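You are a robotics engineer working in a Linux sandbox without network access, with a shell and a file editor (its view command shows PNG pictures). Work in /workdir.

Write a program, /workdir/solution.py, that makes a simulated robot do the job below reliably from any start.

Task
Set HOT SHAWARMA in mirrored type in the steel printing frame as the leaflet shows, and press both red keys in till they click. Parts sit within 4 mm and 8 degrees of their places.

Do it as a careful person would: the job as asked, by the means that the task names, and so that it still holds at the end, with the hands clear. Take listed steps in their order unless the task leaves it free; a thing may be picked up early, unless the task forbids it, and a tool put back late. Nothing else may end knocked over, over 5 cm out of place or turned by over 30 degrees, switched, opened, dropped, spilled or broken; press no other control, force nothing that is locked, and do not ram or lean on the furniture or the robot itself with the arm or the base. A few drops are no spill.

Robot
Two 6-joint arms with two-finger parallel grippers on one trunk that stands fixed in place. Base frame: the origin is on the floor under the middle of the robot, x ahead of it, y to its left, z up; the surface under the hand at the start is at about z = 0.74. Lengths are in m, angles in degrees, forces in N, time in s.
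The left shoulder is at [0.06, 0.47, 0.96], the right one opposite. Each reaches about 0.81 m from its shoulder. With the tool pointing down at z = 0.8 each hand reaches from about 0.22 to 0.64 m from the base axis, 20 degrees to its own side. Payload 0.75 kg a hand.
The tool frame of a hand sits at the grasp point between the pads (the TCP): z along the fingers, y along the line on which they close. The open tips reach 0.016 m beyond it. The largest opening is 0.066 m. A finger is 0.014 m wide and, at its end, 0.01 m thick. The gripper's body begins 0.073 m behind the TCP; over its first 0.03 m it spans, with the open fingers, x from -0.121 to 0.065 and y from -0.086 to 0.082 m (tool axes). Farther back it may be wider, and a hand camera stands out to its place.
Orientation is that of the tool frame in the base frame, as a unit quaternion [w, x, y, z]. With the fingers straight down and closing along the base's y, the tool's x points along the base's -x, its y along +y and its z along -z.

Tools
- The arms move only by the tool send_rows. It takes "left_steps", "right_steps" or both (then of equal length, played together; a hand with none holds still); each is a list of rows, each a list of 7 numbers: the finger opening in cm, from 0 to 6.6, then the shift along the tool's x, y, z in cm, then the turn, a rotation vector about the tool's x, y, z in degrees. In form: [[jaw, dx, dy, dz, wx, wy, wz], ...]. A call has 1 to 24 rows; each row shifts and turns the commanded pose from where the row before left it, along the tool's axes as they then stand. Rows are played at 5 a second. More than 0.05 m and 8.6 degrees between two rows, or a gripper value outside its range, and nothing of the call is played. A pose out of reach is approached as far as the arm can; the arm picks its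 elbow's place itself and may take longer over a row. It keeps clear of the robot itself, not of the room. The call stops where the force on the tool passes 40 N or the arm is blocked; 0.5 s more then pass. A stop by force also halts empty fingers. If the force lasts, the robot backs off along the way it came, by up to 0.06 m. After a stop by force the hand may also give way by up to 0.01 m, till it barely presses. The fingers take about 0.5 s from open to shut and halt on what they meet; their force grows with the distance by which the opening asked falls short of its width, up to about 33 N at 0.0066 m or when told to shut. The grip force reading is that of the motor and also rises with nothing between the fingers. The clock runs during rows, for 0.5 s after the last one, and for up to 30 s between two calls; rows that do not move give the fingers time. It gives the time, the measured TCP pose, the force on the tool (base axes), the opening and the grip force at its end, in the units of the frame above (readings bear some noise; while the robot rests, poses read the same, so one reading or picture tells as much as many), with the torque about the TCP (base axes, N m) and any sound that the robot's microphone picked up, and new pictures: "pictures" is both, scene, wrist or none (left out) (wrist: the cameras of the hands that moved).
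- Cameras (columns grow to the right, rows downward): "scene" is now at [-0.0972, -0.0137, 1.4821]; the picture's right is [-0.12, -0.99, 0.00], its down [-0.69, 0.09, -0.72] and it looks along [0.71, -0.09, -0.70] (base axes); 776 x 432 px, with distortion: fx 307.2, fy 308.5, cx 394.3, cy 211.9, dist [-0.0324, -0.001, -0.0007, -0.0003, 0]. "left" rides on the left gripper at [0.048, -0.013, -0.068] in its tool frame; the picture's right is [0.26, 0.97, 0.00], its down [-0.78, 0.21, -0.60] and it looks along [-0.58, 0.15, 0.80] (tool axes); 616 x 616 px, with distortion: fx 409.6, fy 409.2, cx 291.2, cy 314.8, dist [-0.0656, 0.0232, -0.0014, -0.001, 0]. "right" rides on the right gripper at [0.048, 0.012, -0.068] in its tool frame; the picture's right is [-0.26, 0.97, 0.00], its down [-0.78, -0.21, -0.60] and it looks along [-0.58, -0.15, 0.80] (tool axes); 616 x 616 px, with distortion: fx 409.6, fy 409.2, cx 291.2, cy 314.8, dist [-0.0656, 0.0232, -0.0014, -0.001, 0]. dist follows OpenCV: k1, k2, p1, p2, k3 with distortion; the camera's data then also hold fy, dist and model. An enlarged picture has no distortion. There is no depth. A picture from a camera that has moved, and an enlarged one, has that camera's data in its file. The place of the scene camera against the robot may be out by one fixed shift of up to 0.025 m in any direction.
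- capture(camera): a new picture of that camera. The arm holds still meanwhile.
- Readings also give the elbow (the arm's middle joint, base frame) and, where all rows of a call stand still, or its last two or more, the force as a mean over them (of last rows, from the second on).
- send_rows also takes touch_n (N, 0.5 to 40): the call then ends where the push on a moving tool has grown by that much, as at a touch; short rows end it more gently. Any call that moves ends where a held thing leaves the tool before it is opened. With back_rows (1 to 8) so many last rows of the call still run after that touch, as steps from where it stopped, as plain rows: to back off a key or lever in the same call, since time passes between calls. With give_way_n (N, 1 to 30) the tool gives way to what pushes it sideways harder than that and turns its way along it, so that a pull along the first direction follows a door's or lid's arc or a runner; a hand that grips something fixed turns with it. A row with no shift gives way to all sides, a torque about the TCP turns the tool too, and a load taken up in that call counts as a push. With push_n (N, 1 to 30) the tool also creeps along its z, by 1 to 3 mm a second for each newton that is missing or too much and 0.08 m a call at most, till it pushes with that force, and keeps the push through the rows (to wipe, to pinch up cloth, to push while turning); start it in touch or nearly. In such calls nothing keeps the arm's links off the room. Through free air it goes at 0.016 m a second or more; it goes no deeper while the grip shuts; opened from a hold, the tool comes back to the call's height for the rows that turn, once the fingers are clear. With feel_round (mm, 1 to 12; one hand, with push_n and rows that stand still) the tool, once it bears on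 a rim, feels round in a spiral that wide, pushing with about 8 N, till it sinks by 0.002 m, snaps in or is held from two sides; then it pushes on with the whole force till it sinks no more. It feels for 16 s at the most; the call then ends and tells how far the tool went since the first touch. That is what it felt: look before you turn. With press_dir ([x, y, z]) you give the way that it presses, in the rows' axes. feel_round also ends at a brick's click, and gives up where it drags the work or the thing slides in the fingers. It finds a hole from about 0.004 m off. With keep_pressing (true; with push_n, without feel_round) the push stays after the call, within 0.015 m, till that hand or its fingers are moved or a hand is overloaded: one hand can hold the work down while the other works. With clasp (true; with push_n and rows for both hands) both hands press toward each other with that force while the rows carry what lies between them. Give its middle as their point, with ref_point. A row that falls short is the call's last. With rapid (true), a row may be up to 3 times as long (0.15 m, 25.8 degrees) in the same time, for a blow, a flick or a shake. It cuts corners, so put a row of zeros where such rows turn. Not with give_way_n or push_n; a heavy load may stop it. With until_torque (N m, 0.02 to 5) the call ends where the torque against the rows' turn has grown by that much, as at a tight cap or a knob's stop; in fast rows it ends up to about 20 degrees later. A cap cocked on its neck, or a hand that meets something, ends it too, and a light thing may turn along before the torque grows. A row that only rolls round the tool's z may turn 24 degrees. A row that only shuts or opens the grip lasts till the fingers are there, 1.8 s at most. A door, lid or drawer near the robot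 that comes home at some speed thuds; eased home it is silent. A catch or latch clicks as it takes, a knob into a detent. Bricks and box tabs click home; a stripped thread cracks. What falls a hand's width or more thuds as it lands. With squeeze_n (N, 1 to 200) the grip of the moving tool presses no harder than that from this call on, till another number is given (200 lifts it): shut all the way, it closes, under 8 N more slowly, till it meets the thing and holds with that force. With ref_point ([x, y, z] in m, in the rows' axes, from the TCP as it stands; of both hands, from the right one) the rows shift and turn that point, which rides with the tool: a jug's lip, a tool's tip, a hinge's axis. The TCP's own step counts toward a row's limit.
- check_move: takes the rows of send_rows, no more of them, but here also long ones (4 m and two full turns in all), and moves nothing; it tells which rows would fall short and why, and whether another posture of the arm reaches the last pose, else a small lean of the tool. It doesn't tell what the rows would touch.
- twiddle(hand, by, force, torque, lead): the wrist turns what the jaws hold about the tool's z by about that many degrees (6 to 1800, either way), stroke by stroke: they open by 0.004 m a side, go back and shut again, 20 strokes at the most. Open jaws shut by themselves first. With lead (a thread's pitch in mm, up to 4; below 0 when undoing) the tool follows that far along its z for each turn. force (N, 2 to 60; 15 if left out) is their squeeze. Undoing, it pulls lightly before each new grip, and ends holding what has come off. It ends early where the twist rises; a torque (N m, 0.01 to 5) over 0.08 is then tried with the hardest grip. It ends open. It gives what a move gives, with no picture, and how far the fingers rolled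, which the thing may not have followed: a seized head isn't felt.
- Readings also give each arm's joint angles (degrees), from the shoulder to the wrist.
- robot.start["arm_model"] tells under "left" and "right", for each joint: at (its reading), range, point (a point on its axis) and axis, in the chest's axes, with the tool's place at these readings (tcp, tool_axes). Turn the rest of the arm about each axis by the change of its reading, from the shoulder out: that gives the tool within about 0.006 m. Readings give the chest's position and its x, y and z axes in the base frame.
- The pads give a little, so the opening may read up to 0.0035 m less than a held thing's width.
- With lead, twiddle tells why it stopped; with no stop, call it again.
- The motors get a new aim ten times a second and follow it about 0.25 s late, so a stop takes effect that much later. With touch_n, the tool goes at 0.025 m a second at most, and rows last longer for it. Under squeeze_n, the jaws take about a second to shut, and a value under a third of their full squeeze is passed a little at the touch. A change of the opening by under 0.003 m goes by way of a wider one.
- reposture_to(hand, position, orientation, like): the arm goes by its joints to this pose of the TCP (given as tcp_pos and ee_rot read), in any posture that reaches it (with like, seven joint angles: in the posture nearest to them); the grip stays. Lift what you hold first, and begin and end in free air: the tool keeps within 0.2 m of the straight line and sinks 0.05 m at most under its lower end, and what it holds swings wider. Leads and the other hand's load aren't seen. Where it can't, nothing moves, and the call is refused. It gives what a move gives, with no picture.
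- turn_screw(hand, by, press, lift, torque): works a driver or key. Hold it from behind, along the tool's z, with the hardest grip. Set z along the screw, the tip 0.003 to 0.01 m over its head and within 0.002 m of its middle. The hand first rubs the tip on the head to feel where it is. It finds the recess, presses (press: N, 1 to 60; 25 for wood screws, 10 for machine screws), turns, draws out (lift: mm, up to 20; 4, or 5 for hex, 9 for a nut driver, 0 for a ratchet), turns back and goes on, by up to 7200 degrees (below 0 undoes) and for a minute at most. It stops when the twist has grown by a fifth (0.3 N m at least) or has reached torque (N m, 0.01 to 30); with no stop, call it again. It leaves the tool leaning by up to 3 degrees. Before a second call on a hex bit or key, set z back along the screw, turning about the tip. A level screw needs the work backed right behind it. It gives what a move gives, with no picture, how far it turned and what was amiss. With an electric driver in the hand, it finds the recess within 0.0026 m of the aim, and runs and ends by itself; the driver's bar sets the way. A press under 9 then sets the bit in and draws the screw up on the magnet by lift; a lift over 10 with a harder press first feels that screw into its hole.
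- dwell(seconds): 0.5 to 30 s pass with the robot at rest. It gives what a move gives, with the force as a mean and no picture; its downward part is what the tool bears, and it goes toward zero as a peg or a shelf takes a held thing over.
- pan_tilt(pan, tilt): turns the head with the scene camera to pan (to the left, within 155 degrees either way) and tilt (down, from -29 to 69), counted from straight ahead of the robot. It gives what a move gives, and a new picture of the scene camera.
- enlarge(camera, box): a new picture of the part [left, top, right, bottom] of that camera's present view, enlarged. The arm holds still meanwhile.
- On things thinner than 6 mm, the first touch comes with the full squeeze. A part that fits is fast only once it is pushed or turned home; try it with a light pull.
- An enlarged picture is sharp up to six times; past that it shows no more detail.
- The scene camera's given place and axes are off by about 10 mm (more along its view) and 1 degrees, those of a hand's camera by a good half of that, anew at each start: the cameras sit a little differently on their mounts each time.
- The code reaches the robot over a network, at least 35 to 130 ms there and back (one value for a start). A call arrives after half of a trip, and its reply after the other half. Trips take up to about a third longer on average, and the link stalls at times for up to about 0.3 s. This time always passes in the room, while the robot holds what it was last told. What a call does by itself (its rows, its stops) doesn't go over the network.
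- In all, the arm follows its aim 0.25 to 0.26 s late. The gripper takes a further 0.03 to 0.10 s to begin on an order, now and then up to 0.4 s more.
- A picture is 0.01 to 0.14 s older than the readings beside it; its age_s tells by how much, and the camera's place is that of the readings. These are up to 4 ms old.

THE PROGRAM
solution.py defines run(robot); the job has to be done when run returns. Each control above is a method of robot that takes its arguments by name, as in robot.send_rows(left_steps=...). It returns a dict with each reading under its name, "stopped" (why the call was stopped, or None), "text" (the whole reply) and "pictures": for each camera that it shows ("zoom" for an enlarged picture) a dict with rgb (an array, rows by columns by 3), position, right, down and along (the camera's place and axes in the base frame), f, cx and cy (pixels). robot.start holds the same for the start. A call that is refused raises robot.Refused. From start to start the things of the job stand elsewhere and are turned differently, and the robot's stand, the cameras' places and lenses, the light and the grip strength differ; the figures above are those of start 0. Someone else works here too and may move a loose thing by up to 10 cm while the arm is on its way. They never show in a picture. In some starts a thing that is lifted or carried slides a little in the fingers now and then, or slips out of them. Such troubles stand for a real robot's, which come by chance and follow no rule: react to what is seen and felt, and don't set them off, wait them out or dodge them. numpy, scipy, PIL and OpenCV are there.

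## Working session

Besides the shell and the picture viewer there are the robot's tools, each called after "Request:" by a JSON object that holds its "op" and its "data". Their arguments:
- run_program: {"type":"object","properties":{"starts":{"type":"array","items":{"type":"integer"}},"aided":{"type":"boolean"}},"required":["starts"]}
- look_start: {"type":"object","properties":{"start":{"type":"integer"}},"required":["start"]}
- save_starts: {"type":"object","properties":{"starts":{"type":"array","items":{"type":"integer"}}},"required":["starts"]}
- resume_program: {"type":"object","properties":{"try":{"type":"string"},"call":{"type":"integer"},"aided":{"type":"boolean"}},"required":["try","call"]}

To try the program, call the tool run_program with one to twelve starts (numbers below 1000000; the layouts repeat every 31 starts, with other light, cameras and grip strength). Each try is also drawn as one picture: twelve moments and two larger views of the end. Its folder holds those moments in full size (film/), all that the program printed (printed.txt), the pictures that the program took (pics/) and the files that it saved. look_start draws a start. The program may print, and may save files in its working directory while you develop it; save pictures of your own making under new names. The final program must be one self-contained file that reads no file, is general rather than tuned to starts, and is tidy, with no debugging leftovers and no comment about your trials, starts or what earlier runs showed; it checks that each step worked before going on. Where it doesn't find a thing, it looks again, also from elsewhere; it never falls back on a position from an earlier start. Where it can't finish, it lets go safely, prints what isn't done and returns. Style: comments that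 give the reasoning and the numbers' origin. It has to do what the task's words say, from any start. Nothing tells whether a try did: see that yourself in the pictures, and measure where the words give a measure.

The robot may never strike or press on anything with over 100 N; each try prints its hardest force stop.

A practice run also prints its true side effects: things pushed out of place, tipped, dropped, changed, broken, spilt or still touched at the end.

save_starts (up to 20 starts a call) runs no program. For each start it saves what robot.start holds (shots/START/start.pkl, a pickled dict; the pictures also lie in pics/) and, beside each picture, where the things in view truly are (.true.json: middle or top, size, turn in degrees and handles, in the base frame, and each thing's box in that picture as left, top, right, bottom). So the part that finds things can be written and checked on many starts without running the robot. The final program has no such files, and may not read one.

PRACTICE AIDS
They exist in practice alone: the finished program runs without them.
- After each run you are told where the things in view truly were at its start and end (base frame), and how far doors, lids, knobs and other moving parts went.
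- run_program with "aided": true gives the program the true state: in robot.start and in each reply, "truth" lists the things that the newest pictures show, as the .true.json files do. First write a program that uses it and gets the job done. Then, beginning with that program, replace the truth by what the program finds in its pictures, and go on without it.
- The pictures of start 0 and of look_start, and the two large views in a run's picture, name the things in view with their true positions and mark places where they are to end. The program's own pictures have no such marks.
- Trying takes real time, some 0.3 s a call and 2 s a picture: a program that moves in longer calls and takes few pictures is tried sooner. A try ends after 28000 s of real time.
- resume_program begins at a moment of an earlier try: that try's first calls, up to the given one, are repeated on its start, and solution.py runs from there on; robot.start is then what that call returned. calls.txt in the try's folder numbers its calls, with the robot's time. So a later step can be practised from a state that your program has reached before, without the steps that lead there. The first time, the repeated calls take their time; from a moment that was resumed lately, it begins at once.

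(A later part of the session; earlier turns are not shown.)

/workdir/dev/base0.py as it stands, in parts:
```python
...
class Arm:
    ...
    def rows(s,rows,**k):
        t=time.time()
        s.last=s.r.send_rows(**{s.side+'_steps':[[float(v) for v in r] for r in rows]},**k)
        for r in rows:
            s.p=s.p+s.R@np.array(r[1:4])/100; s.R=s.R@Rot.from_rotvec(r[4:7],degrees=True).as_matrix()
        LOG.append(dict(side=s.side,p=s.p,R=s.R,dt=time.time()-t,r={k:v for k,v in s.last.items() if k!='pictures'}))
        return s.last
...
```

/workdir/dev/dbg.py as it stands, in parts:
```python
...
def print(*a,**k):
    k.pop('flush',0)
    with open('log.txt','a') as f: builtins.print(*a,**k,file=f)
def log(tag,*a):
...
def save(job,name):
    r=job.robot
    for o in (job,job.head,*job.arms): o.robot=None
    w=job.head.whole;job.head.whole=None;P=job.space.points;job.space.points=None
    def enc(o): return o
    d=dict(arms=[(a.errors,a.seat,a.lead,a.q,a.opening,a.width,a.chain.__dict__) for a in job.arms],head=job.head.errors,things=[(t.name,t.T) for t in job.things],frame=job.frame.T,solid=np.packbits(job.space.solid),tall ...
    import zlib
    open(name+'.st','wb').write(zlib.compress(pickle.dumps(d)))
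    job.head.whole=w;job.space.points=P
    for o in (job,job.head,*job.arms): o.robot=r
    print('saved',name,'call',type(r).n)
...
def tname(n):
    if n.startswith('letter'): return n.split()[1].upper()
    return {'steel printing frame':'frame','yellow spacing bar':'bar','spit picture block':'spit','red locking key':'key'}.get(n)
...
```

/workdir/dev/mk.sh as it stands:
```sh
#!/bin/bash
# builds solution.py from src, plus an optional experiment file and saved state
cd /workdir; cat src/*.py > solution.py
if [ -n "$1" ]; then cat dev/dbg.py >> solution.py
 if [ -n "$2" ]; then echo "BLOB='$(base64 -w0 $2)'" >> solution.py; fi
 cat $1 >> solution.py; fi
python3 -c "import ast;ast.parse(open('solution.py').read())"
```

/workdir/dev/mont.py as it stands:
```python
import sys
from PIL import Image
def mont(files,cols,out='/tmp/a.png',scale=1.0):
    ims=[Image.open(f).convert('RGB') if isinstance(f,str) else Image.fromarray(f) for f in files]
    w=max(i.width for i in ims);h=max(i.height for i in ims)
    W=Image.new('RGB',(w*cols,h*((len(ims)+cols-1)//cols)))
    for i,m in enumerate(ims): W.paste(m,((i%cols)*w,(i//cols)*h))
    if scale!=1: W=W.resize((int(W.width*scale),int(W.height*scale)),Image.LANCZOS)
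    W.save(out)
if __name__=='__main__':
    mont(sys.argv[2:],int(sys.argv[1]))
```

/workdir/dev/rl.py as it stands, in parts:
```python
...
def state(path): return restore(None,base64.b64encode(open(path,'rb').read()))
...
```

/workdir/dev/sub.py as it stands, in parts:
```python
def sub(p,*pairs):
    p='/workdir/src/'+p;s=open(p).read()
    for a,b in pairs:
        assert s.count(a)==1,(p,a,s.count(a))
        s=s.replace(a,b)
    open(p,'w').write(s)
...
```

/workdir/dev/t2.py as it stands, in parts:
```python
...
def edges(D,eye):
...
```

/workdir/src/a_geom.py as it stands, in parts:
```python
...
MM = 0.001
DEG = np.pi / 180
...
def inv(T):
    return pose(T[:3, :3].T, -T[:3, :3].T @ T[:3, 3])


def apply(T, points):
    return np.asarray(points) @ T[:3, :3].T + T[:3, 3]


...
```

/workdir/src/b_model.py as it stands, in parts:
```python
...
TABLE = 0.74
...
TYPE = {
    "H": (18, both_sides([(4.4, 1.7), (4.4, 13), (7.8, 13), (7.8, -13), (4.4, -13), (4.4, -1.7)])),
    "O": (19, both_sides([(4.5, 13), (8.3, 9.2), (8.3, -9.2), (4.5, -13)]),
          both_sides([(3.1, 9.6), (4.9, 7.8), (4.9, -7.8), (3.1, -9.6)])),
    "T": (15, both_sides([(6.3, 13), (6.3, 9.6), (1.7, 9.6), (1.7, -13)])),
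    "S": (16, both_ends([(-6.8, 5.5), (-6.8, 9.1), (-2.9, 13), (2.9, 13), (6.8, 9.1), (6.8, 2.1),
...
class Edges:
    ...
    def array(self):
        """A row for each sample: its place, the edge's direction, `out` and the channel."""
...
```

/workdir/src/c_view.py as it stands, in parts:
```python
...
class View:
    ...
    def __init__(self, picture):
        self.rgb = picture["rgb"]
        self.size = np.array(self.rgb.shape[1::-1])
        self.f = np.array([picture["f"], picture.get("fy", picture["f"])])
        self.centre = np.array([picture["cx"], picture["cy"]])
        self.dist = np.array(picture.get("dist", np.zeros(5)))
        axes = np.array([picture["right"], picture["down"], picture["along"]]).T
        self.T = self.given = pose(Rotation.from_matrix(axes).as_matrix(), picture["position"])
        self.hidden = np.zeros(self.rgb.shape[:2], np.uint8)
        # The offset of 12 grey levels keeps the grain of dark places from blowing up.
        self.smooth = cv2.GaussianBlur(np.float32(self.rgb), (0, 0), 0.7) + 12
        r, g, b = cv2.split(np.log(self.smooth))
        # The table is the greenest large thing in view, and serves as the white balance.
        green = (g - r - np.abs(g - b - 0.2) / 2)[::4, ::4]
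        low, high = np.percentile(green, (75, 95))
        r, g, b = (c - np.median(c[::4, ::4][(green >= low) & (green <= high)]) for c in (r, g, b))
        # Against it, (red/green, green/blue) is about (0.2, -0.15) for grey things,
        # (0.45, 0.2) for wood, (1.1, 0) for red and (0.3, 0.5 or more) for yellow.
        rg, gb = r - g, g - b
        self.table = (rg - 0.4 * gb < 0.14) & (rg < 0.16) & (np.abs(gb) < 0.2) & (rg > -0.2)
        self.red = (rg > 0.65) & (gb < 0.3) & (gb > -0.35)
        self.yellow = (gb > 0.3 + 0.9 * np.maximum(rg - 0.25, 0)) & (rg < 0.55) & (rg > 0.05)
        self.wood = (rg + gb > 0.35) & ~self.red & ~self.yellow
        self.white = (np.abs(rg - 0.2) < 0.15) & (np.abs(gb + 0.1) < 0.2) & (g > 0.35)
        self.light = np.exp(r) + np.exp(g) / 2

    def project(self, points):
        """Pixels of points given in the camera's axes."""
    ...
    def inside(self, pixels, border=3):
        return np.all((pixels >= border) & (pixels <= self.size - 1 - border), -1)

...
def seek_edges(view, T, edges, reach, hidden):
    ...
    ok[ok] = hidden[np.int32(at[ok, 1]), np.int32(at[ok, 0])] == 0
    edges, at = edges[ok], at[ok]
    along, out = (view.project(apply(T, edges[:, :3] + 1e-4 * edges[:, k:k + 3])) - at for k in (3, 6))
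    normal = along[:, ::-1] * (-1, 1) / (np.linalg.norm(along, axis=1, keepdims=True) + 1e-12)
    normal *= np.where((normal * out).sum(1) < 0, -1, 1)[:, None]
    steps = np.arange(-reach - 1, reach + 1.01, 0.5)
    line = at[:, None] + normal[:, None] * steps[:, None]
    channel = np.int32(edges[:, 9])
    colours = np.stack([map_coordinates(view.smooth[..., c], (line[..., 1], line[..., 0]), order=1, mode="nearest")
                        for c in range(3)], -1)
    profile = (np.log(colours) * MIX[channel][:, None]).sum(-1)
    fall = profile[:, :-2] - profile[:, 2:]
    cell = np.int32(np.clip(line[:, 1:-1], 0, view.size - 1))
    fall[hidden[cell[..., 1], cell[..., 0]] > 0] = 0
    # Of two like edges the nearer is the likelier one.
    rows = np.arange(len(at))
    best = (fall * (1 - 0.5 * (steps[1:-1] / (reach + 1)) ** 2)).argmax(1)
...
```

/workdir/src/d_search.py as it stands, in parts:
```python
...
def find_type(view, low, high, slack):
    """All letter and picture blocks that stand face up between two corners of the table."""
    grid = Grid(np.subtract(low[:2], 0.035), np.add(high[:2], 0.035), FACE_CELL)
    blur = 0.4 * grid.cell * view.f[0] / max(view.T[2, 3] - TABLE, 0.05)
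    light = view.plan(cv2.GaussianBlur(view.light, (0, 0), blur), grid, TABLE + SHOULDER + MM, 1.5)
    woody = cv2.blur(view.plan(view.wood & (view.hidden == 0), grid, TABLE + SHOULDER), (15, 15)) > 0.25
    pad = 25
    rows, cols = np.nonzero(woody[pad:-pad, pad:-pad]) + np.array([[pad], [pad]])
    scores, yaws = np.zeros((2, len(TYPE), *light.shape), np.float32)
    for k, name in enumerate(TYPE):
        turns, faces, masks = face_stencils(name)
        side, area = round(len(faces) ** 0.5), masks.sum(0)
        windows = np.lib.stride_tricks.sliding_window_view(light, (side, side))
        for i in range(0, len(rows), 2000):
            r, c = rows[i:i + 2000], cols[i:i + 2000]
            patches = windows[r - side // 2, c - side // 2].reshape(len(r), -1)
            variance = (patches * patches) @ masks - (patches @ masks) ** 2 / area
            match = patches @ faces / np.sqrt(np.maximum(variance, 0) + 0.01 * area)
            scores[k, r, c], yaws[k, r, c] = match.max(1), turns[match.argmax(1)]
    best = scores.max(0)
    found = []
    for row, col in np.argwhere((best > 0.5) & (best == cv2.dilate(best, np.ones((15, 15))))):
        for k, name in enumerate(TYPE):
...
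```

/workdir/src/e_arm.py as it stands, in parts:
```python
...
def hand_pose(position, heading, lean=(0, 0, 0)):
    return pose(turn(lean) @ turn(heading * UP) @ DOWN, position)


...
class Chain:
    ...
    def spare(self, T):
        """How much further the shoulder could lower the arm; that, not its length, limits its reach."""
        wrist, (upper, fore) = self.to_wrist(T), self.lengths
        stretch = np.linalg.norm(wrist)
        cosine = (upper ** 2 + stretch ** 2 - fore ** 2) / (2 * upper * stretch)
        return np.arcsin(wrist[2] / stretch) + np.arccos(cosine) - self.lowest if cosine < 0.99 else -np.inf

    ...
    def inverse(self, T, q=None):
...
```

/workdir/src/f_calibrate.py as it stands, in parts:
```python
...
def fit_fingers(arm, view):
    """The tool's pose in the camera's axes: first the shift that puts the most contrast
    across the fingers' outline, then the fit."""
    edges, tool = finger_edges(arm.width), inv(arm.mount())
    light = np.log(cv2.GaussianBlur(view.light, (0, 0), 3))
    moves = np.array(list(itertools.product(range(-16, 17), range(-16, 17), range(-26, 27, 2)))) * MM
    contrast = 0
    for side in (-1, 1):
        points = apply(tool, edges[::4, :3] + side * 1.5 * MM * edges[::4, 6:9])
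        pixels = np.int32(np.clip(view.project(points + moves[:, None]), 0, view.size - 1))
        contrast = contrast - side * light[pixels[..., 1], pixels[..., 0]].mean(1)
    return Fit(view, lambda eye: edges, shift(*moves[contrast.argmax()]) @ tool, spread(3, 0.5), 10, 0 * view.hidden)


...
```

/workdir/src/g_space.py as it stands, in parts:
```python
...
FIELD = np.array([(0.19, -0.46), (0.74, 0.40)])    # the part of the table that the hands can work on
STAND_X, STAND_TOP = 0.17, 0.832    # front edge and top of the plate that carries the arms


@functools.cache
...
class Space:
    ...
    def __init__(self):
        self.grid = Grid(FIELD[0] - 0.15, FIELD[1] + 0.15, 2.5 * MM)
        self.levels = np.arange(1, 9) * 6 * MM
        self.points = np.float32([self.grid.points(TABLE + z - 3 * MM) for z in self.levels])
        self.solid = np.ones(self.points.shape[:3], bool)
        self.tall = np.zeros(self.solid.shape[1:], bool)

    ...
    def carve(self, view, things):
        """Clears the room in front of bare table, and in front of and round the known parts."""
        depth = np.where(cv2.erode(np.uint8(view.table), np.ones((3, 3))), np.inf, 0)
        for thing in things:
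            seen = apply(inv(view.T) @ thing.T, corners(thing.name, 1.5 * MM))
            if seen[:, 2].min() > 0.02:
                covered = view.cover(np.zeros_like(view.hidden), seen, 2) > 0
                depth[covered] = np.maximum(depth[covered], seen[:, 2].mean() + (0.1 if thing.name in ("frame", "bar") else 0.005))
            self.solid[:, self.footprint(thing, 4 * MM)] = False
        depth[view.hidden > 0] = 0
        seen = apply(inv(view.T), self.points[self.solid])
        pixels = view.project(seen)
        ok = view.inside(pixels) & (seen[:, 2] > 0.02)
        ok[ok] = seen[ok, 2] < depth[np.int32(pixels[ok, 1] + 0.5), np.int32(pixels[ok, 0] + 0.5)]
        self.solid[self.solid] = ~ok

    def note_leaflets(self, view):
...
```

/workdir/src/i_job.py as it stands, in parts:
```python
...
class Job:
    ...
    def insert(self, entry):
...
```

```bash
cd /workdir; for s in 31 32 34; do ls runs/022_start$s; cat runs/022_start$s/log.txt; done; cut -c1-200 runs/022_start44/log.txt | sed -n '100,150p'
```

```text
fits.pkl
log.txt
pics
printed.txt
solution.py
v001.jpg
frame #1 f 0.71/308 [-2.  -3.5  1.3  0.  -0.   1.9]
survey [ 339.6 -136.8  740. ] AAAEHHMNORSTWbkkss
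fits.pkl
log.txt
pics
printed.txt
solution.py
v001.jpg
frame #1 f 0.69/308 [-0.5  0.1 -3.1 -0.3  0.  -0.3]
survey [340.1 -48.4 740. ] AAAEHHMNORSTWbkkss
fits.pkl
log.txt
pics
printed.txt
solution.py
v001.jpg
v002.jpg
frame #1 f 0.59/308 [-1.1 -3.   0.3 -0.  -0.1  0.8]
survey [ 282.9 -165.   740. ] AAAEHHMNORSTWbkkss
frame #2 f 0.74/308 [-0.9 -2.8 -1.4 -0.2  0.   0.2]
survey [ 295.2 -153.2  740. ] AAAEHHMNORSTWbkkss
plan R 0.1 ('right', 2) 1.0 False 0.0 0.0 0.0
pick #43 R 0.99/198 [ 1.1  0.1 -0.3  0.  -0.1  0.2]
held #44 R 0.79/133 [ 0.3  0.1  1.1 -0.2 -0.6 -0.1]
frame #44 f 0.73/139 [ 0.5  0.1 -0.1  0.  -0.   0.2]
steps [-3.9 -5.4 19.6] [-4.7 -3.7 11.5] [-6.   0.5 10.1] [-7.3  0.3  8.1] [-6.7  0.8  4.4] [-0.5  1.   3.3] -2.6
frame #45 f 0.55/219 [-0.1 -0.2  0.2  0.   0.  -0. ]
placed #45 R 0.95/82 [-0.4  0.5  0.  -0.2 -1.2  0.1]
plan M 0.0 ('right', 2) 0.0 False 0.0 0.0 0.0
pick #46 M 0.85/234 [ 0.9  1.  -0.3  0.1 -0.1  0.1]
held #47 M 0.66/164 [-1.5  0.   0.4 -0.3 -0.6 -0. ]
frame #47 f 0.59/88 [ 0.1  0.5 -0.7 -0.1 -0.  -0.1]
steps [-3.8 -4.2 18.2] [-3.6 -3.7 11.6] [-2.5 -0.  10.5] [-3.8 -0.6  7.9] [-4.4  0.2  4.4] [ 0.4 -0.9  5.2] -3.1
frame #48 f 0.55/218 [ 0.3 -0.1  0.3 -0.   0.   0.1]
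placed #48 M 0.89/106 [-2.1  0.1 -0.4 -0.3 -0.3 -0.7]
plan A 9.3 ('right', 3) 0.0 False 15.0 0.0 [450. -70.]
pick #49 A 0.98/194 [-0.3  1.1 -0.8  0.1  0.  -0.3]
held #50 A 0.83/135 [-0.3  0.7 -0.9 -0.2  0.5 -0.2]
plan A 0.0 ('right', 2) 0.0 False 0.0 0.0 0.0
pick #51 A 0.97/194 [ 0.6 -0.2 -0.3 -0.  -0.  -0.2]
held #52 A 0.81/135 [-1.2  0.2 -1.  -0.1 -0.9  0.2]
frame #52 f 0.79/72 [-0.3  0.  -1.1  0.1 -0.   0.1]
steps [-6.1 -4.4 19. ] [-4.6 -3.3 10.2] [-5.2  0.3  9.8] [-5.9 -0.   6.6] [-5.6  0.8  2.9] [0.3 0.2 4.7] -1.3
frame #53 f 0.57/183 [-0.  -0.1  0.4 -0.1 -0.1  0. ]
placed #53 A 0.97/75 [-0.4  0.5 -0.7  0.3 -1.6 -0.3]
plan key 0.6 ('right', 0) 1.0 False 0.0 0.0 0.0
pick #54 key 0.99/76 [-0.   0.1 -1.1  0.   0.1 -0.3]
held #55 key 0.93/46 [-1.5  0.2 -0.2  0.3  1.4  0.3]
frame #55 f 0.80/114 [-0.5 -0.1 -1.3 -0.3  0.3 -0.1]
steps [-9.3 -2.2 16.8] [-3.5 -1.1 19.5] [-3.6 -1.2 18.1] [-5.5 -3.  13.5] [-7.3 -4.6 13.1] [-5.6 -2.2 13.5] [-5.5 -1.  13.1] [-7.1 -1.7 12.7] [-9.3 -3.1 12.6] -3.5
held #56 key 0.84/45 [ 0.9 -0.9 -1.3 -0.5  0.3 -0.4]
frame #56 f 0.91/117 [ 0.  -0.3 -1.1 -0.4  0.2  0. ]
steps [-11.7  -4.   18.3] [-4.2 -1.3 19.3] [-4.  -1.1 19.4] [-5.9 -2.6 12. ] [-5.7  0.6 12.4] [-5.8  0.5 11.6] [-6.8  0.2 11.2] -2.5
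held #57 key 1.00/45 [-0.  -0.1 -0.1  0.1  0.2  0.1]
frame #57 f 0.80/119 [ 0.1  0.3 -1.2 -0.1  0.  -0. ]
steps [-9.6 -2.5 16.4] [-3.9 -0.8 21.4] [-3.7 -0.5 19.3] [-5.3 -1.4 12.9] [-5.3 -0.5 12.3] [-5.6  0.8 11.5] [-7.   0.4 11.5] -2.5
held #58 key 1.00/45 [ 0.1 -0.1 -0.1 -0.  -0.2 -0.2]
frame #58 f 0.92/114 [ 0.2 -0.3 -1.3 -0.1  0.  -0.2]
steps [-11.6  -2.5  17.4] [-4.4 -1.1 22.2] [-4.4 -0.8 19.7] [-5.4 -2.2 13.1] [-6.  -2.4 12.2] [-6.  -2.3 12.2] [-5.4  5.7 14.7] -2.4
held #59 key 0.95/44 [ 0.1 -0.   0.1 -0.1 -0.5 -0.3]
frame #59 f 0.80/120 [-0.2 -0.1 -1.3 -0.   0.2  0.1]
steps [-13.4  -3.2  20.9] [-2.8 -4.2 23.4] [-0.4 -5.5 22.9] -2.5
Trouble: the key does not go into its place
TROUBLE [302.1 -72.4 802.6]
held #60 key 0.98/44 [-0.2  0.6  0.7  1.   0.7 -0.7]
frame #61 f 0.60/495 [ 1.2 -3.4 -1.6 -0.2  0.1 -1.3]
survey [ 267.6 -137.   740. ] ENkk
plan key 0.9 ('right', 0) 1.0 False 0.0 0.0 0.0
pick #62 key 0.96/76 [-0.5 -0.3 -1.4  0.1  0.   0.3]
held #63 key 0.94/48 [-2.2  0.1 -0.7  0.3  0.9  0.5]
frame #63 f 0.90/105 [-0.3 -0.6 -1.2 -0.2  0.1 -0.1]
steps [-10.7  -3.7  17.6] [-3.2 -0.7 20.5] [-3.5 -0.8 19.2] [-5.1 -3.1 13.8] [-5.6 -3.5 13.6] [-6.  -3.3 13.8] [-6.  -1.8 13.8] [-6.7 -1.7 13.3] [-9.6 -2.8 13.1] -4.4
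```

```bash
cd /workdir; python3 dev/mont.py 3 runs/022_start44/v01{4,6,7}.jpg runs/022_start44/v02{5,8}.jpg runs/022_start44/v055.jpg; grep -c . runs/022_start44/log.txt; grep -n "Trouble\|amiss\|placed" runs/022_start44/log.txt | tail -42 | cut -c1-120
```

```text
474
410:placed #121 O 0.31/84 [-4.6 -2.4  2.2 -0.1 -0.2 -0.2]
411:placed #121 T 0.44/48 [-8.7 -0.5 -0.6 -0.9  0.4 -0.1]
412:placed #121 spit 0.09/190 [-6.3 -0.5 -0.2 -0.  -0.2 -0.3]
413:placed #121 S 0.97/72 [ 0.5  0.2 -0.1  0.3 -0.4  0. ]
414:placed #121 H 0.97/80 [ 0.8 -0.1 -0.1 -0.1 -0.8 -0.1]
415:placed #121 A 0.99/75 [-0.7  0.1  0.   0.2  0.5 -0.1]
416:placed #121 W 0.97/104 [-0.7 -0.1 -0.1  0.1  0.4 -0. ]
417:placed #121 A 0.96/75 [-0.7  0.2  0.1  0.   0.4 -0. ]
418:placed #121 R 0.99/82 [-0.7  0.3  0.   0.   0.2  0.3]
419:placed #121 M 0.96/106 [-0.8  0.2 -0.   0.   0.4  0. ]
420:placed #121 A 0.99/75 [-0.8  0.5  0.2 -0.   0.1 -0.1]
421:amiss ['O', 'T', 'spit']
428:Trouble: a key does not click
433:placed #124 spit 1.00/190 [ 0.5  0.1  0.1  0.  -0.   0. ]
434:placed #124 H 0.97/80 [ 1.2 -0.1 -0.2  0.3 -0.8 -0.1]
435:placed #124 O 0.29/84 [-3.5 -2.5  2.  -0.1 -0.1 -0. ]
436:placed #124 T 1.00/48 [-12.5  -0.5  -0.4  -0.2   0.4  -0.4]
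437:placed #124 spit 0.08/190 [-6.2  0.5  0.4  0.   0.4  0.7]
438:placed #124 S 0.97/72 [ 0.6  0.2 -0.1  0.3 -0.4  0. ]
439:placed #124 H 0.97/80 [ 0.9 -0.1 -0.1 -0.2 -0.9 -0.1]
440:placed #124 A 0.97/75 [-0.8  0.1  0.   0.2  0.5 -0.1]
441:placed #124 W 0.97/104 [-0.7 -0.1 -0.1  0.1  0.3 -0. ]
442:placed #124 A 0.96/75 [-0.8  0.2  0.1  0.   0.4 -0. ]
443:placed #124 R 1.00/82 [-0.8  0.3  0.   0.   0.2  0.3]
444:placed #124 M 0.96/106 [-0.9  0.2 -0.   0.   0.3  0. ]
445:placed #124 A 0.99/75 [-0.8  0.5  0.2 -0.   0.  -0.1]
446:amiss ['O', 'spit']
453:Trouble: a key does not click
459:placed #127 spit 0.99/190 [ 0.6  0.   0.1  0.  -0.1  0. ]
460:placed #127 H 0.97/80 [ 1.3 -0.1 -0.2  0.2 -0.8 -0.1]
461:placed #127 O 0.29/84 [-4.5 -2.6  2.  -0.4 -0.3  0.1]
462:placed #127 T 1.00/48 [-12.6  -0.5  -0.3  -0.2   0.4  -0.3]
463:placed #127 spit 0.11/190 [-6.  -0.5 -0.3 -0.1  0.3  0.2]
464:placed #127 S 0.99/72 [ 0.7  0.3 -0.1  0.3 -0.3  0. ]
465:placed #127 H 1.00/80 [ 0.9 -0.1 -0.1 -0.1 -0.7 -0.2]
466:placed #127 A 0.96/75 [-0.8  0.2  0.   0.4  0.5 -0.1]
467:placed #127 W 0.97/104 [-0.8 -0.1 -0.1  0.1  0.3 -0.1]
468:placed #127 A 0.97/75 [-0.9  0.2  0.  -0.1  0.4 -0. ]
469:placed #127 R 0.99/82 [-0.9  0.3  0.1  0.1  0.3  0.3]
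470:placed #127 M 0.98/106 [-1.   0.2  0.   0.1  0.3 -0. ]
471:placed #127 A 1.00/75 [-0.9  0.5  0.2 -0.2  0.1 -0. ]
472:amiss ['O', 'spit']
```

View /tmp/a.png

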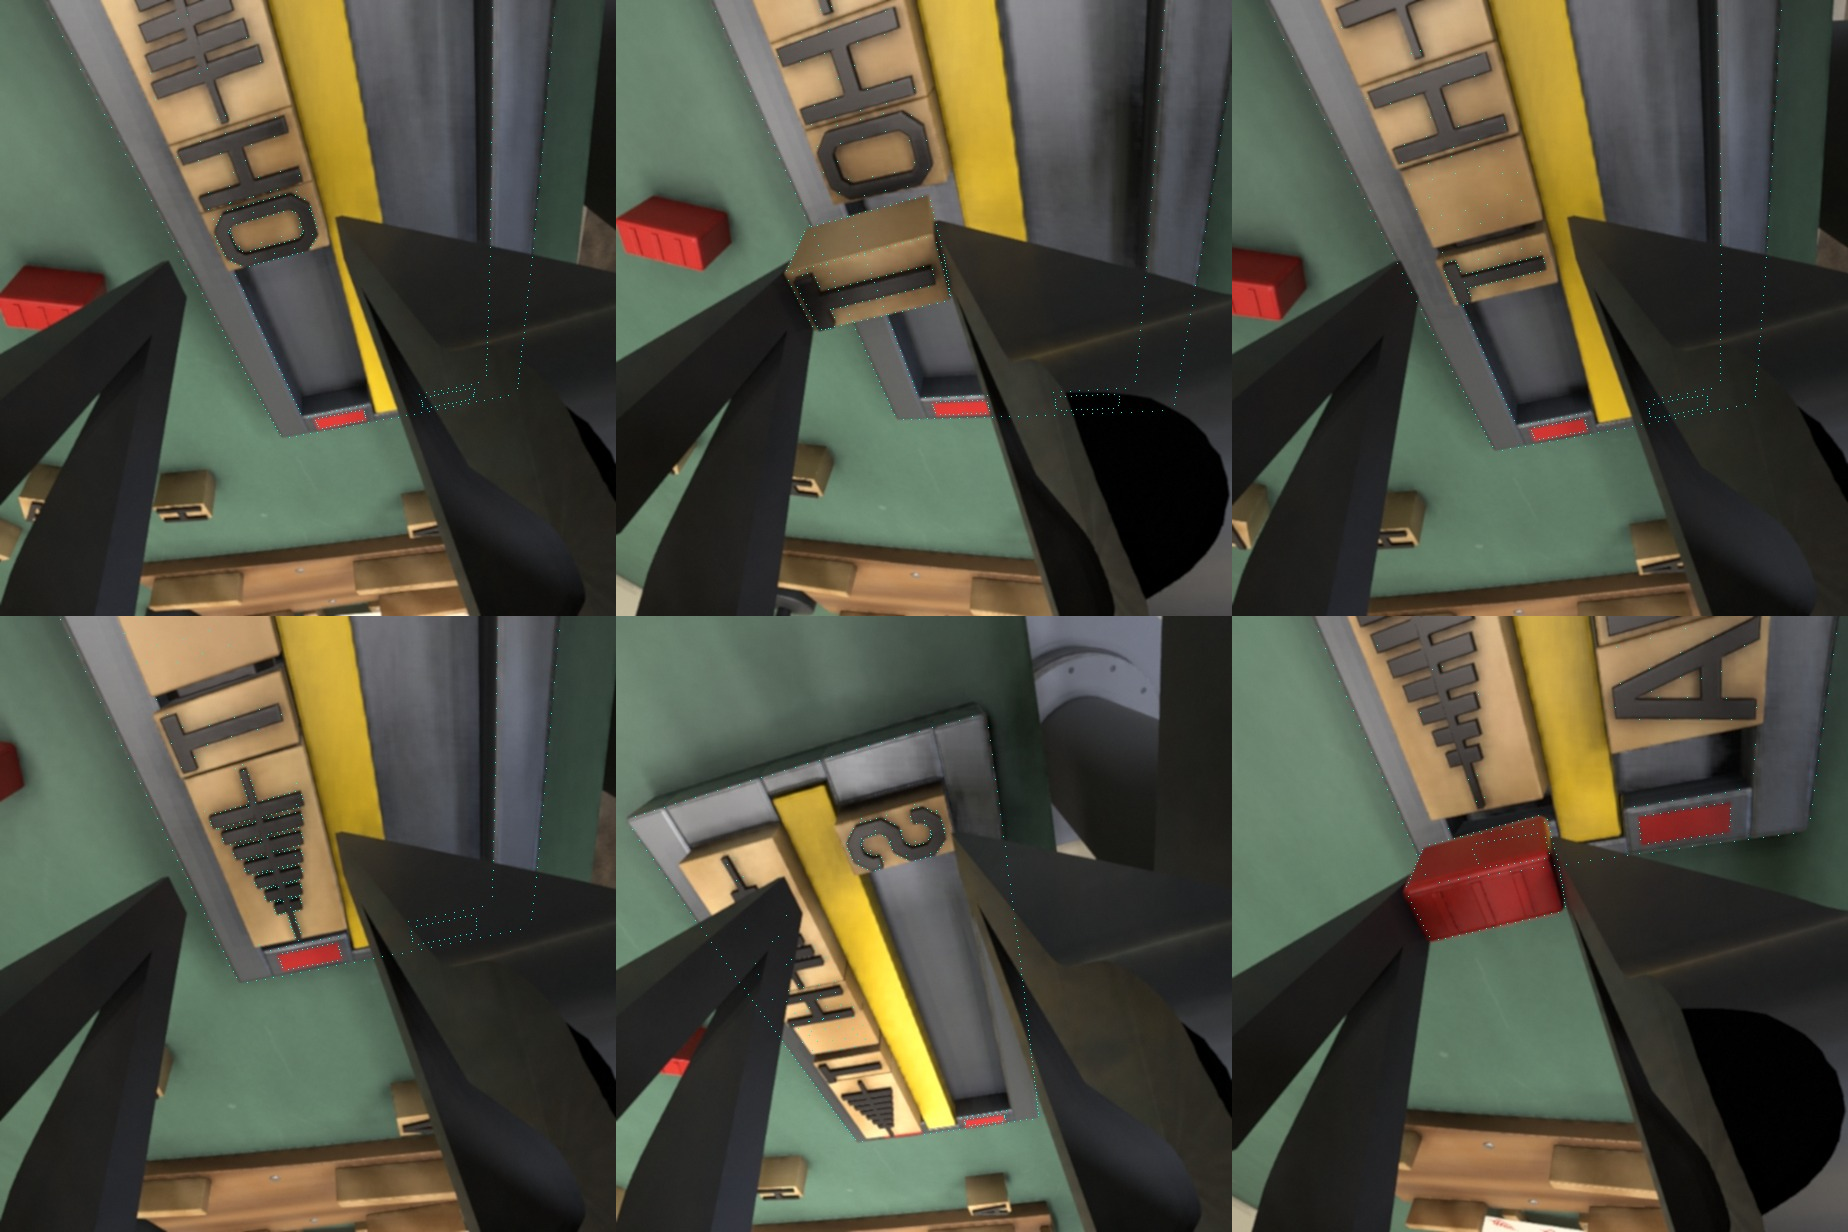

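```bash
cd /workdir; ls runs/022_start44/pics | sed -n 50,70p | tr '\n' ' '; python3 - <<'EOF'
from PIL import Image
import sys;sys.path.insert(0,'dev')
from mont import mont
import numpy as np
ims=[np.array(Image.open(f'runs/022_start44/v{n:03d}.jpg').crop((110,0,410,340)).resize((750,850),Image.LANCZOS)) for n in (14,16)]
mont(ims,2)
EOF
grep -n "" runs/022_start44/calls.txt | sed -n '120,150p' | tr '\n' ';'
```

```text
057_left.png 060_left.json 060_left.png 065_zoom.json 065_zoom.png 066_zoom.json 066_zoom.png 068_zoom.json 068_zoom.png 069_zoom.json 069_zoom.png 070_zoom.json 070_zoom.png 072_zoom.json 072_zoom.png 076_right.json 076_right.png 085_right.json 085_right.png 098_right.json 098_right.png 120:120 268.8 s capture;121:121 271.4 s send_rows;122:122 271.8 s capture;123:123 273.2 s send_rows;124:124 274.7 s send_rows;125:125 275.8 s send_rows;126:126 276.8 s send_rows;127:127 278.5 s send_rows;128:128 279.9 s send_rows;129:129 282.3 s send_rows;130:130 282.6 s capture;131:131 284.4 s send_rows;132:132 285.4 s send_rows;133:133 286.4 s send_rows;134:134 287.9 s send_rows;135:135 289.6 s send_rows;136:136 290.8 s send_rows;137:137 292.3 s send_rows;138:138 293.5 s send_rows;139:139 294.7 s send_rows;140:140 296.2 s send_rows;141:141 297.9 s send_rows;142:142 298.2 s capture;143:143 303.8 s send_rows;144:144 304.2 s capture;145:145 305.7 s send_rows;146:146 307.1 s send_rows;147:147 308.8 s send_rows;148:148 310.3 s send_rows;149:149 316.1 s send_rows;150:150 316.4 s capture;
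```

View /tmp/a.png

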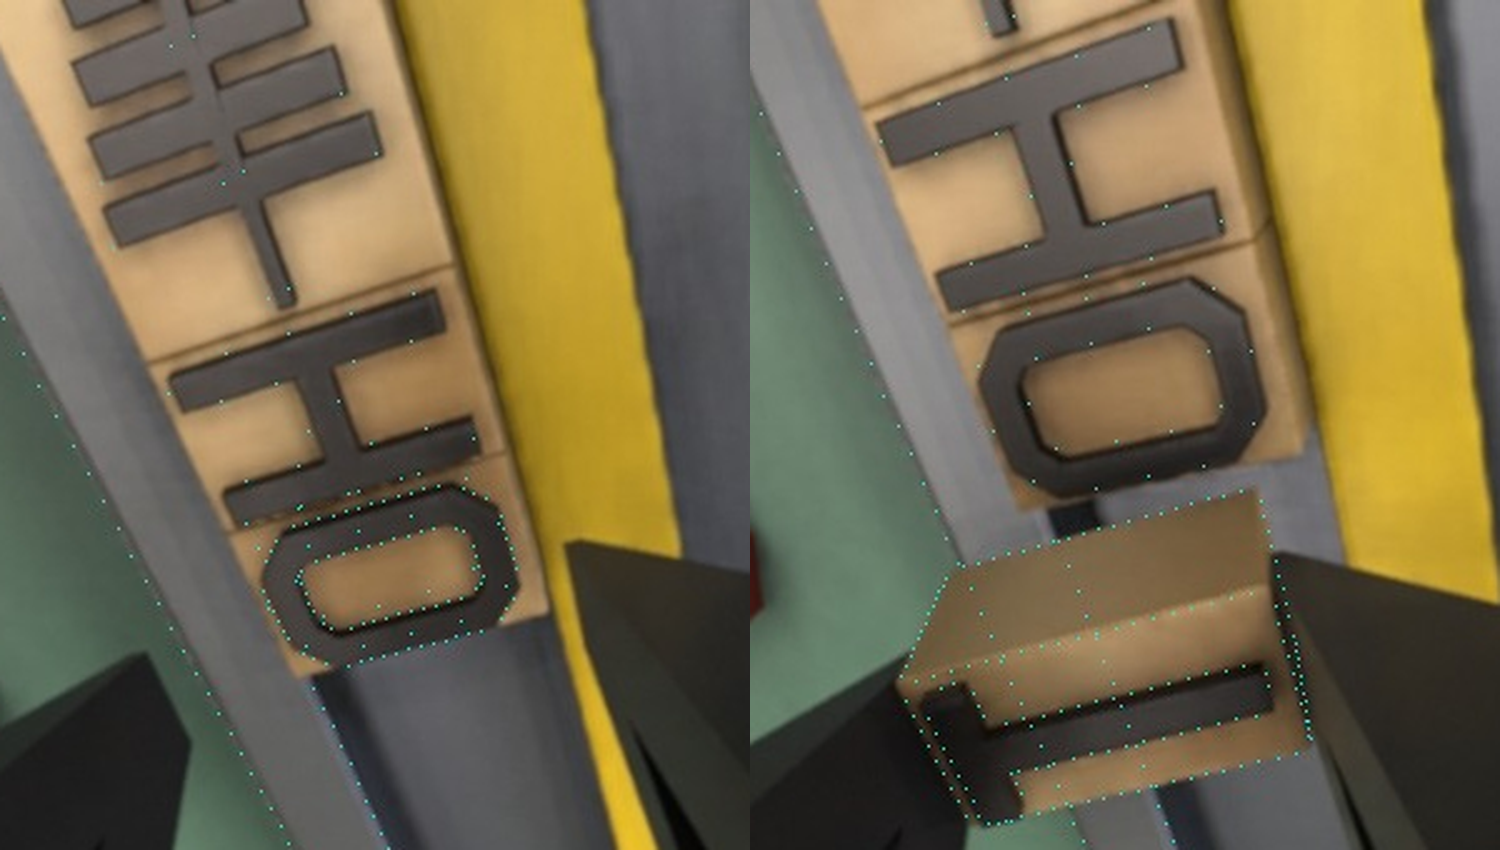

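```bash
cd /workdir; sed -n '149,166p' runs/022_start44/calls.txt | tr '\n' ';'; grep -n "" runs/022_start44/calls.txt | sed -n '149,150p'; ls runs/022_start44/pics | grep -c . ; ls runs/022_start44/pics | grep right.png | head -24 | tr '\n' ' '
cat > dev/x10.py <<'EOF'
def run(robot):
    r=robot.capture(camera='right');cv2.imwrite('a.jpg',r['pictures']['right']['rgb'][...,::-1])
    builtins.print(r['right_tcp_pos'],r['right_ft_force'])
    t=r['truth'];t=t['things'] if isinstance(t,dict) else t
    for x in t:
        if tname(x['name']) in ('O','T'): builtins.print(x)
EOF
dev/mk.sh dev/x10.py
```

```text
149 316.1 s send_rows;150 316.4 s capture;151 317.8 s send_rows;152 318.8 s send_rows;153 319.8 s send_rows;154 321.0 s send_rows;155 322.6 s send_rows;156 323.9 s send_rows;157 325.1 s send_rows;158 326.4 s send_rows;159 327.8 s send_rows;160 329.3 s send_rows;161 330.3 s send_rows;162 332.7 s send_rows;163 334.4 s send_rows;164 334.7 s capture;165 336.5 s send_rows;166 340.0 s send_rows;149:149 316.1 s send_rows
150:150 316.4 s capture
456
000_right.png 015_right.png 017_right.png 020_right.png 022_right.png 025_right.png 027_right.png 030_right.png 033_right.png 076_right.png 085_right.png 098_right.png 100_right.png 1029_right.png 1051_right.png 1092_right.png 110_right.png 122_right.png 124_right.png 135_right.png 146_right.png 148_right.png 157_right.png 170_right.png 
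```

```bash
cd /workdir; awk '$1>55 && $4=="capture"{printf "%s ",$1}' runs/022_start44/calls.txt | cut -d' ' -f1-16
```

```text
57 65 76 78 87 98 100 110 120 122 130 142 144 150 164 168
```

Request:
{"op": "resume_program", "data": {"try": "022_start44", "call": 151, "aided": true}}

```text
start 44: the program crashed; ended at 318 s after 1 calls; force stops 0; side effects: type t is still touched; picture: runs/023_start44/film.png
truly, at the start (base frame, m): steel printing frame middle [0.271, -0.135, 0.749], turned -93.0 degrees; yellow spacing bar middle [0.376, -0.279, 0.746], turned -5.0 degrees; spit picture block middle [0.382, 0.065, 0.752], turned 27.0 degrees; letter h block middle [0.415, -0.203, 0.752], turned -94.0 degrees; letter o block middle [0.468, -0.066, 0.752], turned -92.0 degrees; letter t block middle [0.582, -0.37, 0.752], turned 116.0 degrees; spit picture block middle [0.582, 0.134, 0.752], turned 120.0 degrees; letter s block middle [0.52, -0.354, 0.752], turned 141.0 degrees; letter h block middle [0.408, 0.011, 0.752], turned 79.0 degrees; letter a block middle [0.486, -0.018, 0.752], turned 143.0 degrees; letter w block middle [0.579, 0.023, 0.752], turned -175.0 degrees; letter a block middle [0.467, -0.385, 0.752], turned -135.0 degrees; letter r block middle [0.517, -0.166, 0.752], turned -92.0 degrees; letter m block middle [0.538, -0.238, 0.752], turned 178.0 degrees; letter a block middle [0.276, 0.09, 0.752], turned -94.0 degrees; red locking key middle [0.614, -0.048, 0.75], turned -2.0 degrees
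truly, at the end (base frame, m): steel printing frame middle [0.271, -0.135, 0.749], turned -93.0 degrees; yellow spacing bar middle [0.271, -0.134, 0.752], turned 87.0 degrees; spit picture block middle [0.29, -0.197, 0.758], turned 86.0 degrees; letter h block middle [0.293, -0.161, 0.758], turned -93.0 degrees; letter o block middle [0.294, -0.136, 0.76], turned -91.0 degrees; letter t block middle [0.296, -0.116, 0.777], turned -93.0 degrees; spit picture block middle [0.582, 0.134, 0.752], turned 120.0 degrees; letter s block middle [0.52, -0.354, 0.752], turned 141.0 degrees; letter h block middle [0.408, 0.011, 0.752], turned 79.0 degrees; letter a block middle [0.486, -0.018, 0.752], turned 143.0 degrees; letter w block middle [0.579, 0.023, 0.752], turned -175.0 degrees; letter r block middle [0.517, -0.166, 0.752], turned -92.0 degrees; letter m block middle [0.538, -0.238, 0.752], turned 178.0 degrees; letter a block middle [0.276, 0.09, 0.752], turned -94.0 degrees; red locking key middle [0.614, -0.048, 0.75], turned -2.0 degrees; red locking key middle [0.378, -0.135, 0.75], turned -118.0 degrees
Traceback (most recent call last):
  File "solution.py", line 1799, in run
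    builtins.print(r['right_tcp_pos'],r['right_ft_force'])
                   ~^^^^^^^^^^^^^^^^^
KeyError: 'right_tcp_pos'
```

```bash
cd /workdir; cp -r src dev/src_022; cat > /tmp/e.py <<'EOF'
import sys;sys.path.insert(0,'dev')
from sub import *
sub('c_view.py',
('''        # The offset of 12 grey levels keeps the grain of dark places from blowing up.
        self.smooth = cv2.GaussianBlur(np.float32(self.rgb), (0, 0), 0.7) + 12
        r, g, b = cv2.split(np.log(self.smooth))
''','''        r, g, b = cv2.split(np.log(self.smooth()))
'''),
('''        r, g, b = (c - np.median(c[::4, ::4][(green >= low) & (green <= high)]) for c in (r, g, b))
''','''        self.balance = np.array([np.median(c[::4, ::4][(green >= low) & (green <= high)]) for c in (r, g, b)])
        r, g, b = (c - level for c, level in zip((r, g, b), self.balance))
'''),
('''        self.light = np.exp(r) + np.exp(g) / 2
''','''
    @functools.lru_cache(2)
    def smooth(self):
        """The offset of 12 grey levels keeps the grain of dark places from blowing up in the logarithm."""
        return cv2.GaussianBlur(np.float32(self.rgb), (0, 0), 0.7) + 12

    def light(self, blur):
        """Brightness in red and green, where wood and ink differ most."""
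        return cv2.GaussianBlur(self.smooth() @ np.float32((1, 0.5, 0) / np.exp(self.balance)), (0, 0), blur)
'''),
('view.smooth[..., c]','view.smooth()[..., c]'),
)
sub('d_search.py',
('cv2.GaussianBlur(view.light, (0, 0), blur)','view.light(blur)'),
('''range(0, len(rows), 2000):
            r, c = rows[i:i + 2000], cols[i:i + 2000]''','''range(0, len(rows), 500):
            r, c = rows[i:i + 500], cols[i:i + 500]'''),
('np.zeros((2, len(TYPE), *light.shape), np.float32)','np.zeros((2, len(TYPE), *light.shape), np.float32)'),
)
sub('f_calibrate.py',
('np.log(cv2.GaussianBlur(view.light, (0, 0), 3))','np.log(view.light(3))'),
('''    for side in (-1, 1):
        points = apply(tool, edges[::4, :3] + side * 1.5 * MM * edges[::4, 6:9])
        pixels = np.int32(np.clip(view.project(points + moves[:, None]), 0, view.size - 1))
        contrast = contrast - side * light[pixels[..., 1], pixels[..., 0]].mean(1)
''','''    for edge, side in itertools.product(edges[::4], (-1, 1)):
        point = apply(tool, edge[:3] + side * 1.5 * MM * edge[6:9])
        pixels = np.int32(np.clip(view.project(point + moves), 0, view.size - 1))
        contrast = contrast - side * light[pixels[:, 1], pixels[:, 0]]
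'''))
sub('g_space.py',
('''        self.levels = np.arange(1, 9) * 6 * MM
        self.points = np.float32([self.grid.points(TABLE + z - 3 * MM) for z in self.levels])
        self.solid = np.ones(self.points.shape[:3], bool)
''','''        self.solid = np.ones((len(LEVELS), len(self.grid.ys), len(self.grid.xs)), bool)
'''),
('''        seen = apply(inv(view.T), self.points[self.solid])
        pixels = view.project(seen)
        ok = view.inside(pixels) & (seen[:, 2] > 0.02)
        ok[ok] = seen[ok, 2] < depth[np.int32(pixels[ok, 1] + 0.5), np.int32(pixels[ok, 0] + 0.5)]
        self.solid[self.solid] = ~ok
''','''        for solid, z in zip(self.solid, LEVELS):
            seen = apply(inv(view.T), self.grid.points(z)[solid])
            pixels = view.project(seen)
            free = view.inside(pixels) & (seen[:, 2] > 0.02)
            free[free] = seen[free, 2] < depth[np.int32(pixels[free, 1] + 0.5), np.int32(pixels[free, 0] + 0.5)]
            solid[solid.copy()] = ~free
'''),
('''the plate that carries the arms
''','''the plate that carries the arms
LEVELS = TABLE + np.arange(3, 48, 6) * MM    # the middles of the map's layers
'''))
EOF
python3 /tmp/e.py; sed -i 's/;P=job.space.points;job.space.points=None//; s/;job.space.points=P//' dev/dbg.py; cd dev; python3 t40.py; python3 - <<'EOF'
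from rl import *
job=state('/workdir/runs/022_start33/cal.st');c=job.arms[0].chain
print(c.range/DEG,c.rest/DEG)
for r in (.3,.4,.5):
  for lean in ((0,-50,0),(0,0,0),(0,30,0),(0,50,0),(50,0,0),(-50,0,0)):
    T=hand_pose((.06+r,-.47,.76),0,np.array(lean)*DEG);print(r,lean,c.inverse(T)/DEG,'%.1f'%(c.spare(T)/DEG))
EOF
```

```text
['VmHWM:\t   88996 kB\n', 'RssAnon:\t   44936 kB\n']
state kept 9 peak 18 MB  0.0 s
zoom view kept 8 peak 18 MB  0.0 s
[776 436]
[776 436]
hand view kept 4 peak 16 MB  0.0 s
find_frame kept 0 peak 8 MB  0.5 s
find_type kept 4 peak 41 MB  0.8 s
find_type kept 0 peak 37 MB  0.7 s
find_type hand kept 0 peak 21 MB  0.6 s
space kept 1 peak 1 MB  0.0 s
carve kept 0 peak 20 MB  0.1 s
fingers kept 0 peak 5 MB  0.1 s
relief kept 1 peak 20 MB  0.0 s
route kept 1 peak 2 MB  0.0 s
['VmHWM:\t  170460 kB\n', 'RssAnon:\t  116496 kB\n']
[[-175.  175.]
 [-104.   70.]
 [   2.  178.]
 [-175.  175.]
 [-105.  126.]
 [-175.  175.]] [41.17  9.91 86.85  0.02 84.46 40.91]
0.3 (0, -50, 0) [ -0.04  32.34 159.91  -0.04 -62.21  -0.05] 37.6
0.3 (0, 0, 0) [ -0.02  19.48 131.84  -0.01  28.73  -0.06] 50.6
0.3 (0, 30, 0) [ -0.01  34.69 108.37  -0.01  66.98  -0.05] 35.3
0.3 (0, 50, 0) [-0.01 47.45 92.8  -0.01 89.8  -0.05] 22.6
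0.3 (50, 0, 0) [-27.04  36.21 121.92  50.44  62.19 -67.99] 33.8
0.3 (-50, 0, 0) [ 27.    36.2  121.96 -50.5   62.15  67.93] 33.8
0.4 (0, -50, 0) [ -0.02  31.22 140.98  -0.03 -42.16  -0.04] 38.8
0.4 (0, 0, 0) [ -0.01  30.76 108.57  -0.    40.72  -0.05] 39.3
0.4 (0, 30, 0) [-0.01 47.97 79.76 -0.01 82.31 -0.05] 22.0
0.4 (0, 50, 0) [ -0.01  63.38  57.23  -0.01 109.43  -0.05] 6.6
0.4 (50, 0, 0) [-20.95  44.59  99.62  50.06  68.85 -54.17] 25.4
0.4 (-50, 0, 0) [ 20.92  44.58  99.66 -50.1   68.81  54.1 ] 25.4
0.5 (0, -50, 0) [ -0.02  36.98 119.63  -0.03 -26.57  -0.03] 33.0
0.5 (0, 0, 0) [-0.01 44.81 79.96 -0.   55.28 -0.05] 25.2
0.5 (0, 30, 0) [ -0.01  73.81  26.45  -0.01 109.78  -0.05] -inf
0.5 (0, 50, 0) [  0.88  78.66  18.1    3.87 138.2   13.49] -inf
0.5 (50, 0, 0) [-17.03  57.48  70.    48.53  77.73 -39.08] 12.5
0.5 (-50, 0, 0) [ 17.    57.47  70.04 -48.56  77.69  39.01] 12.5
```

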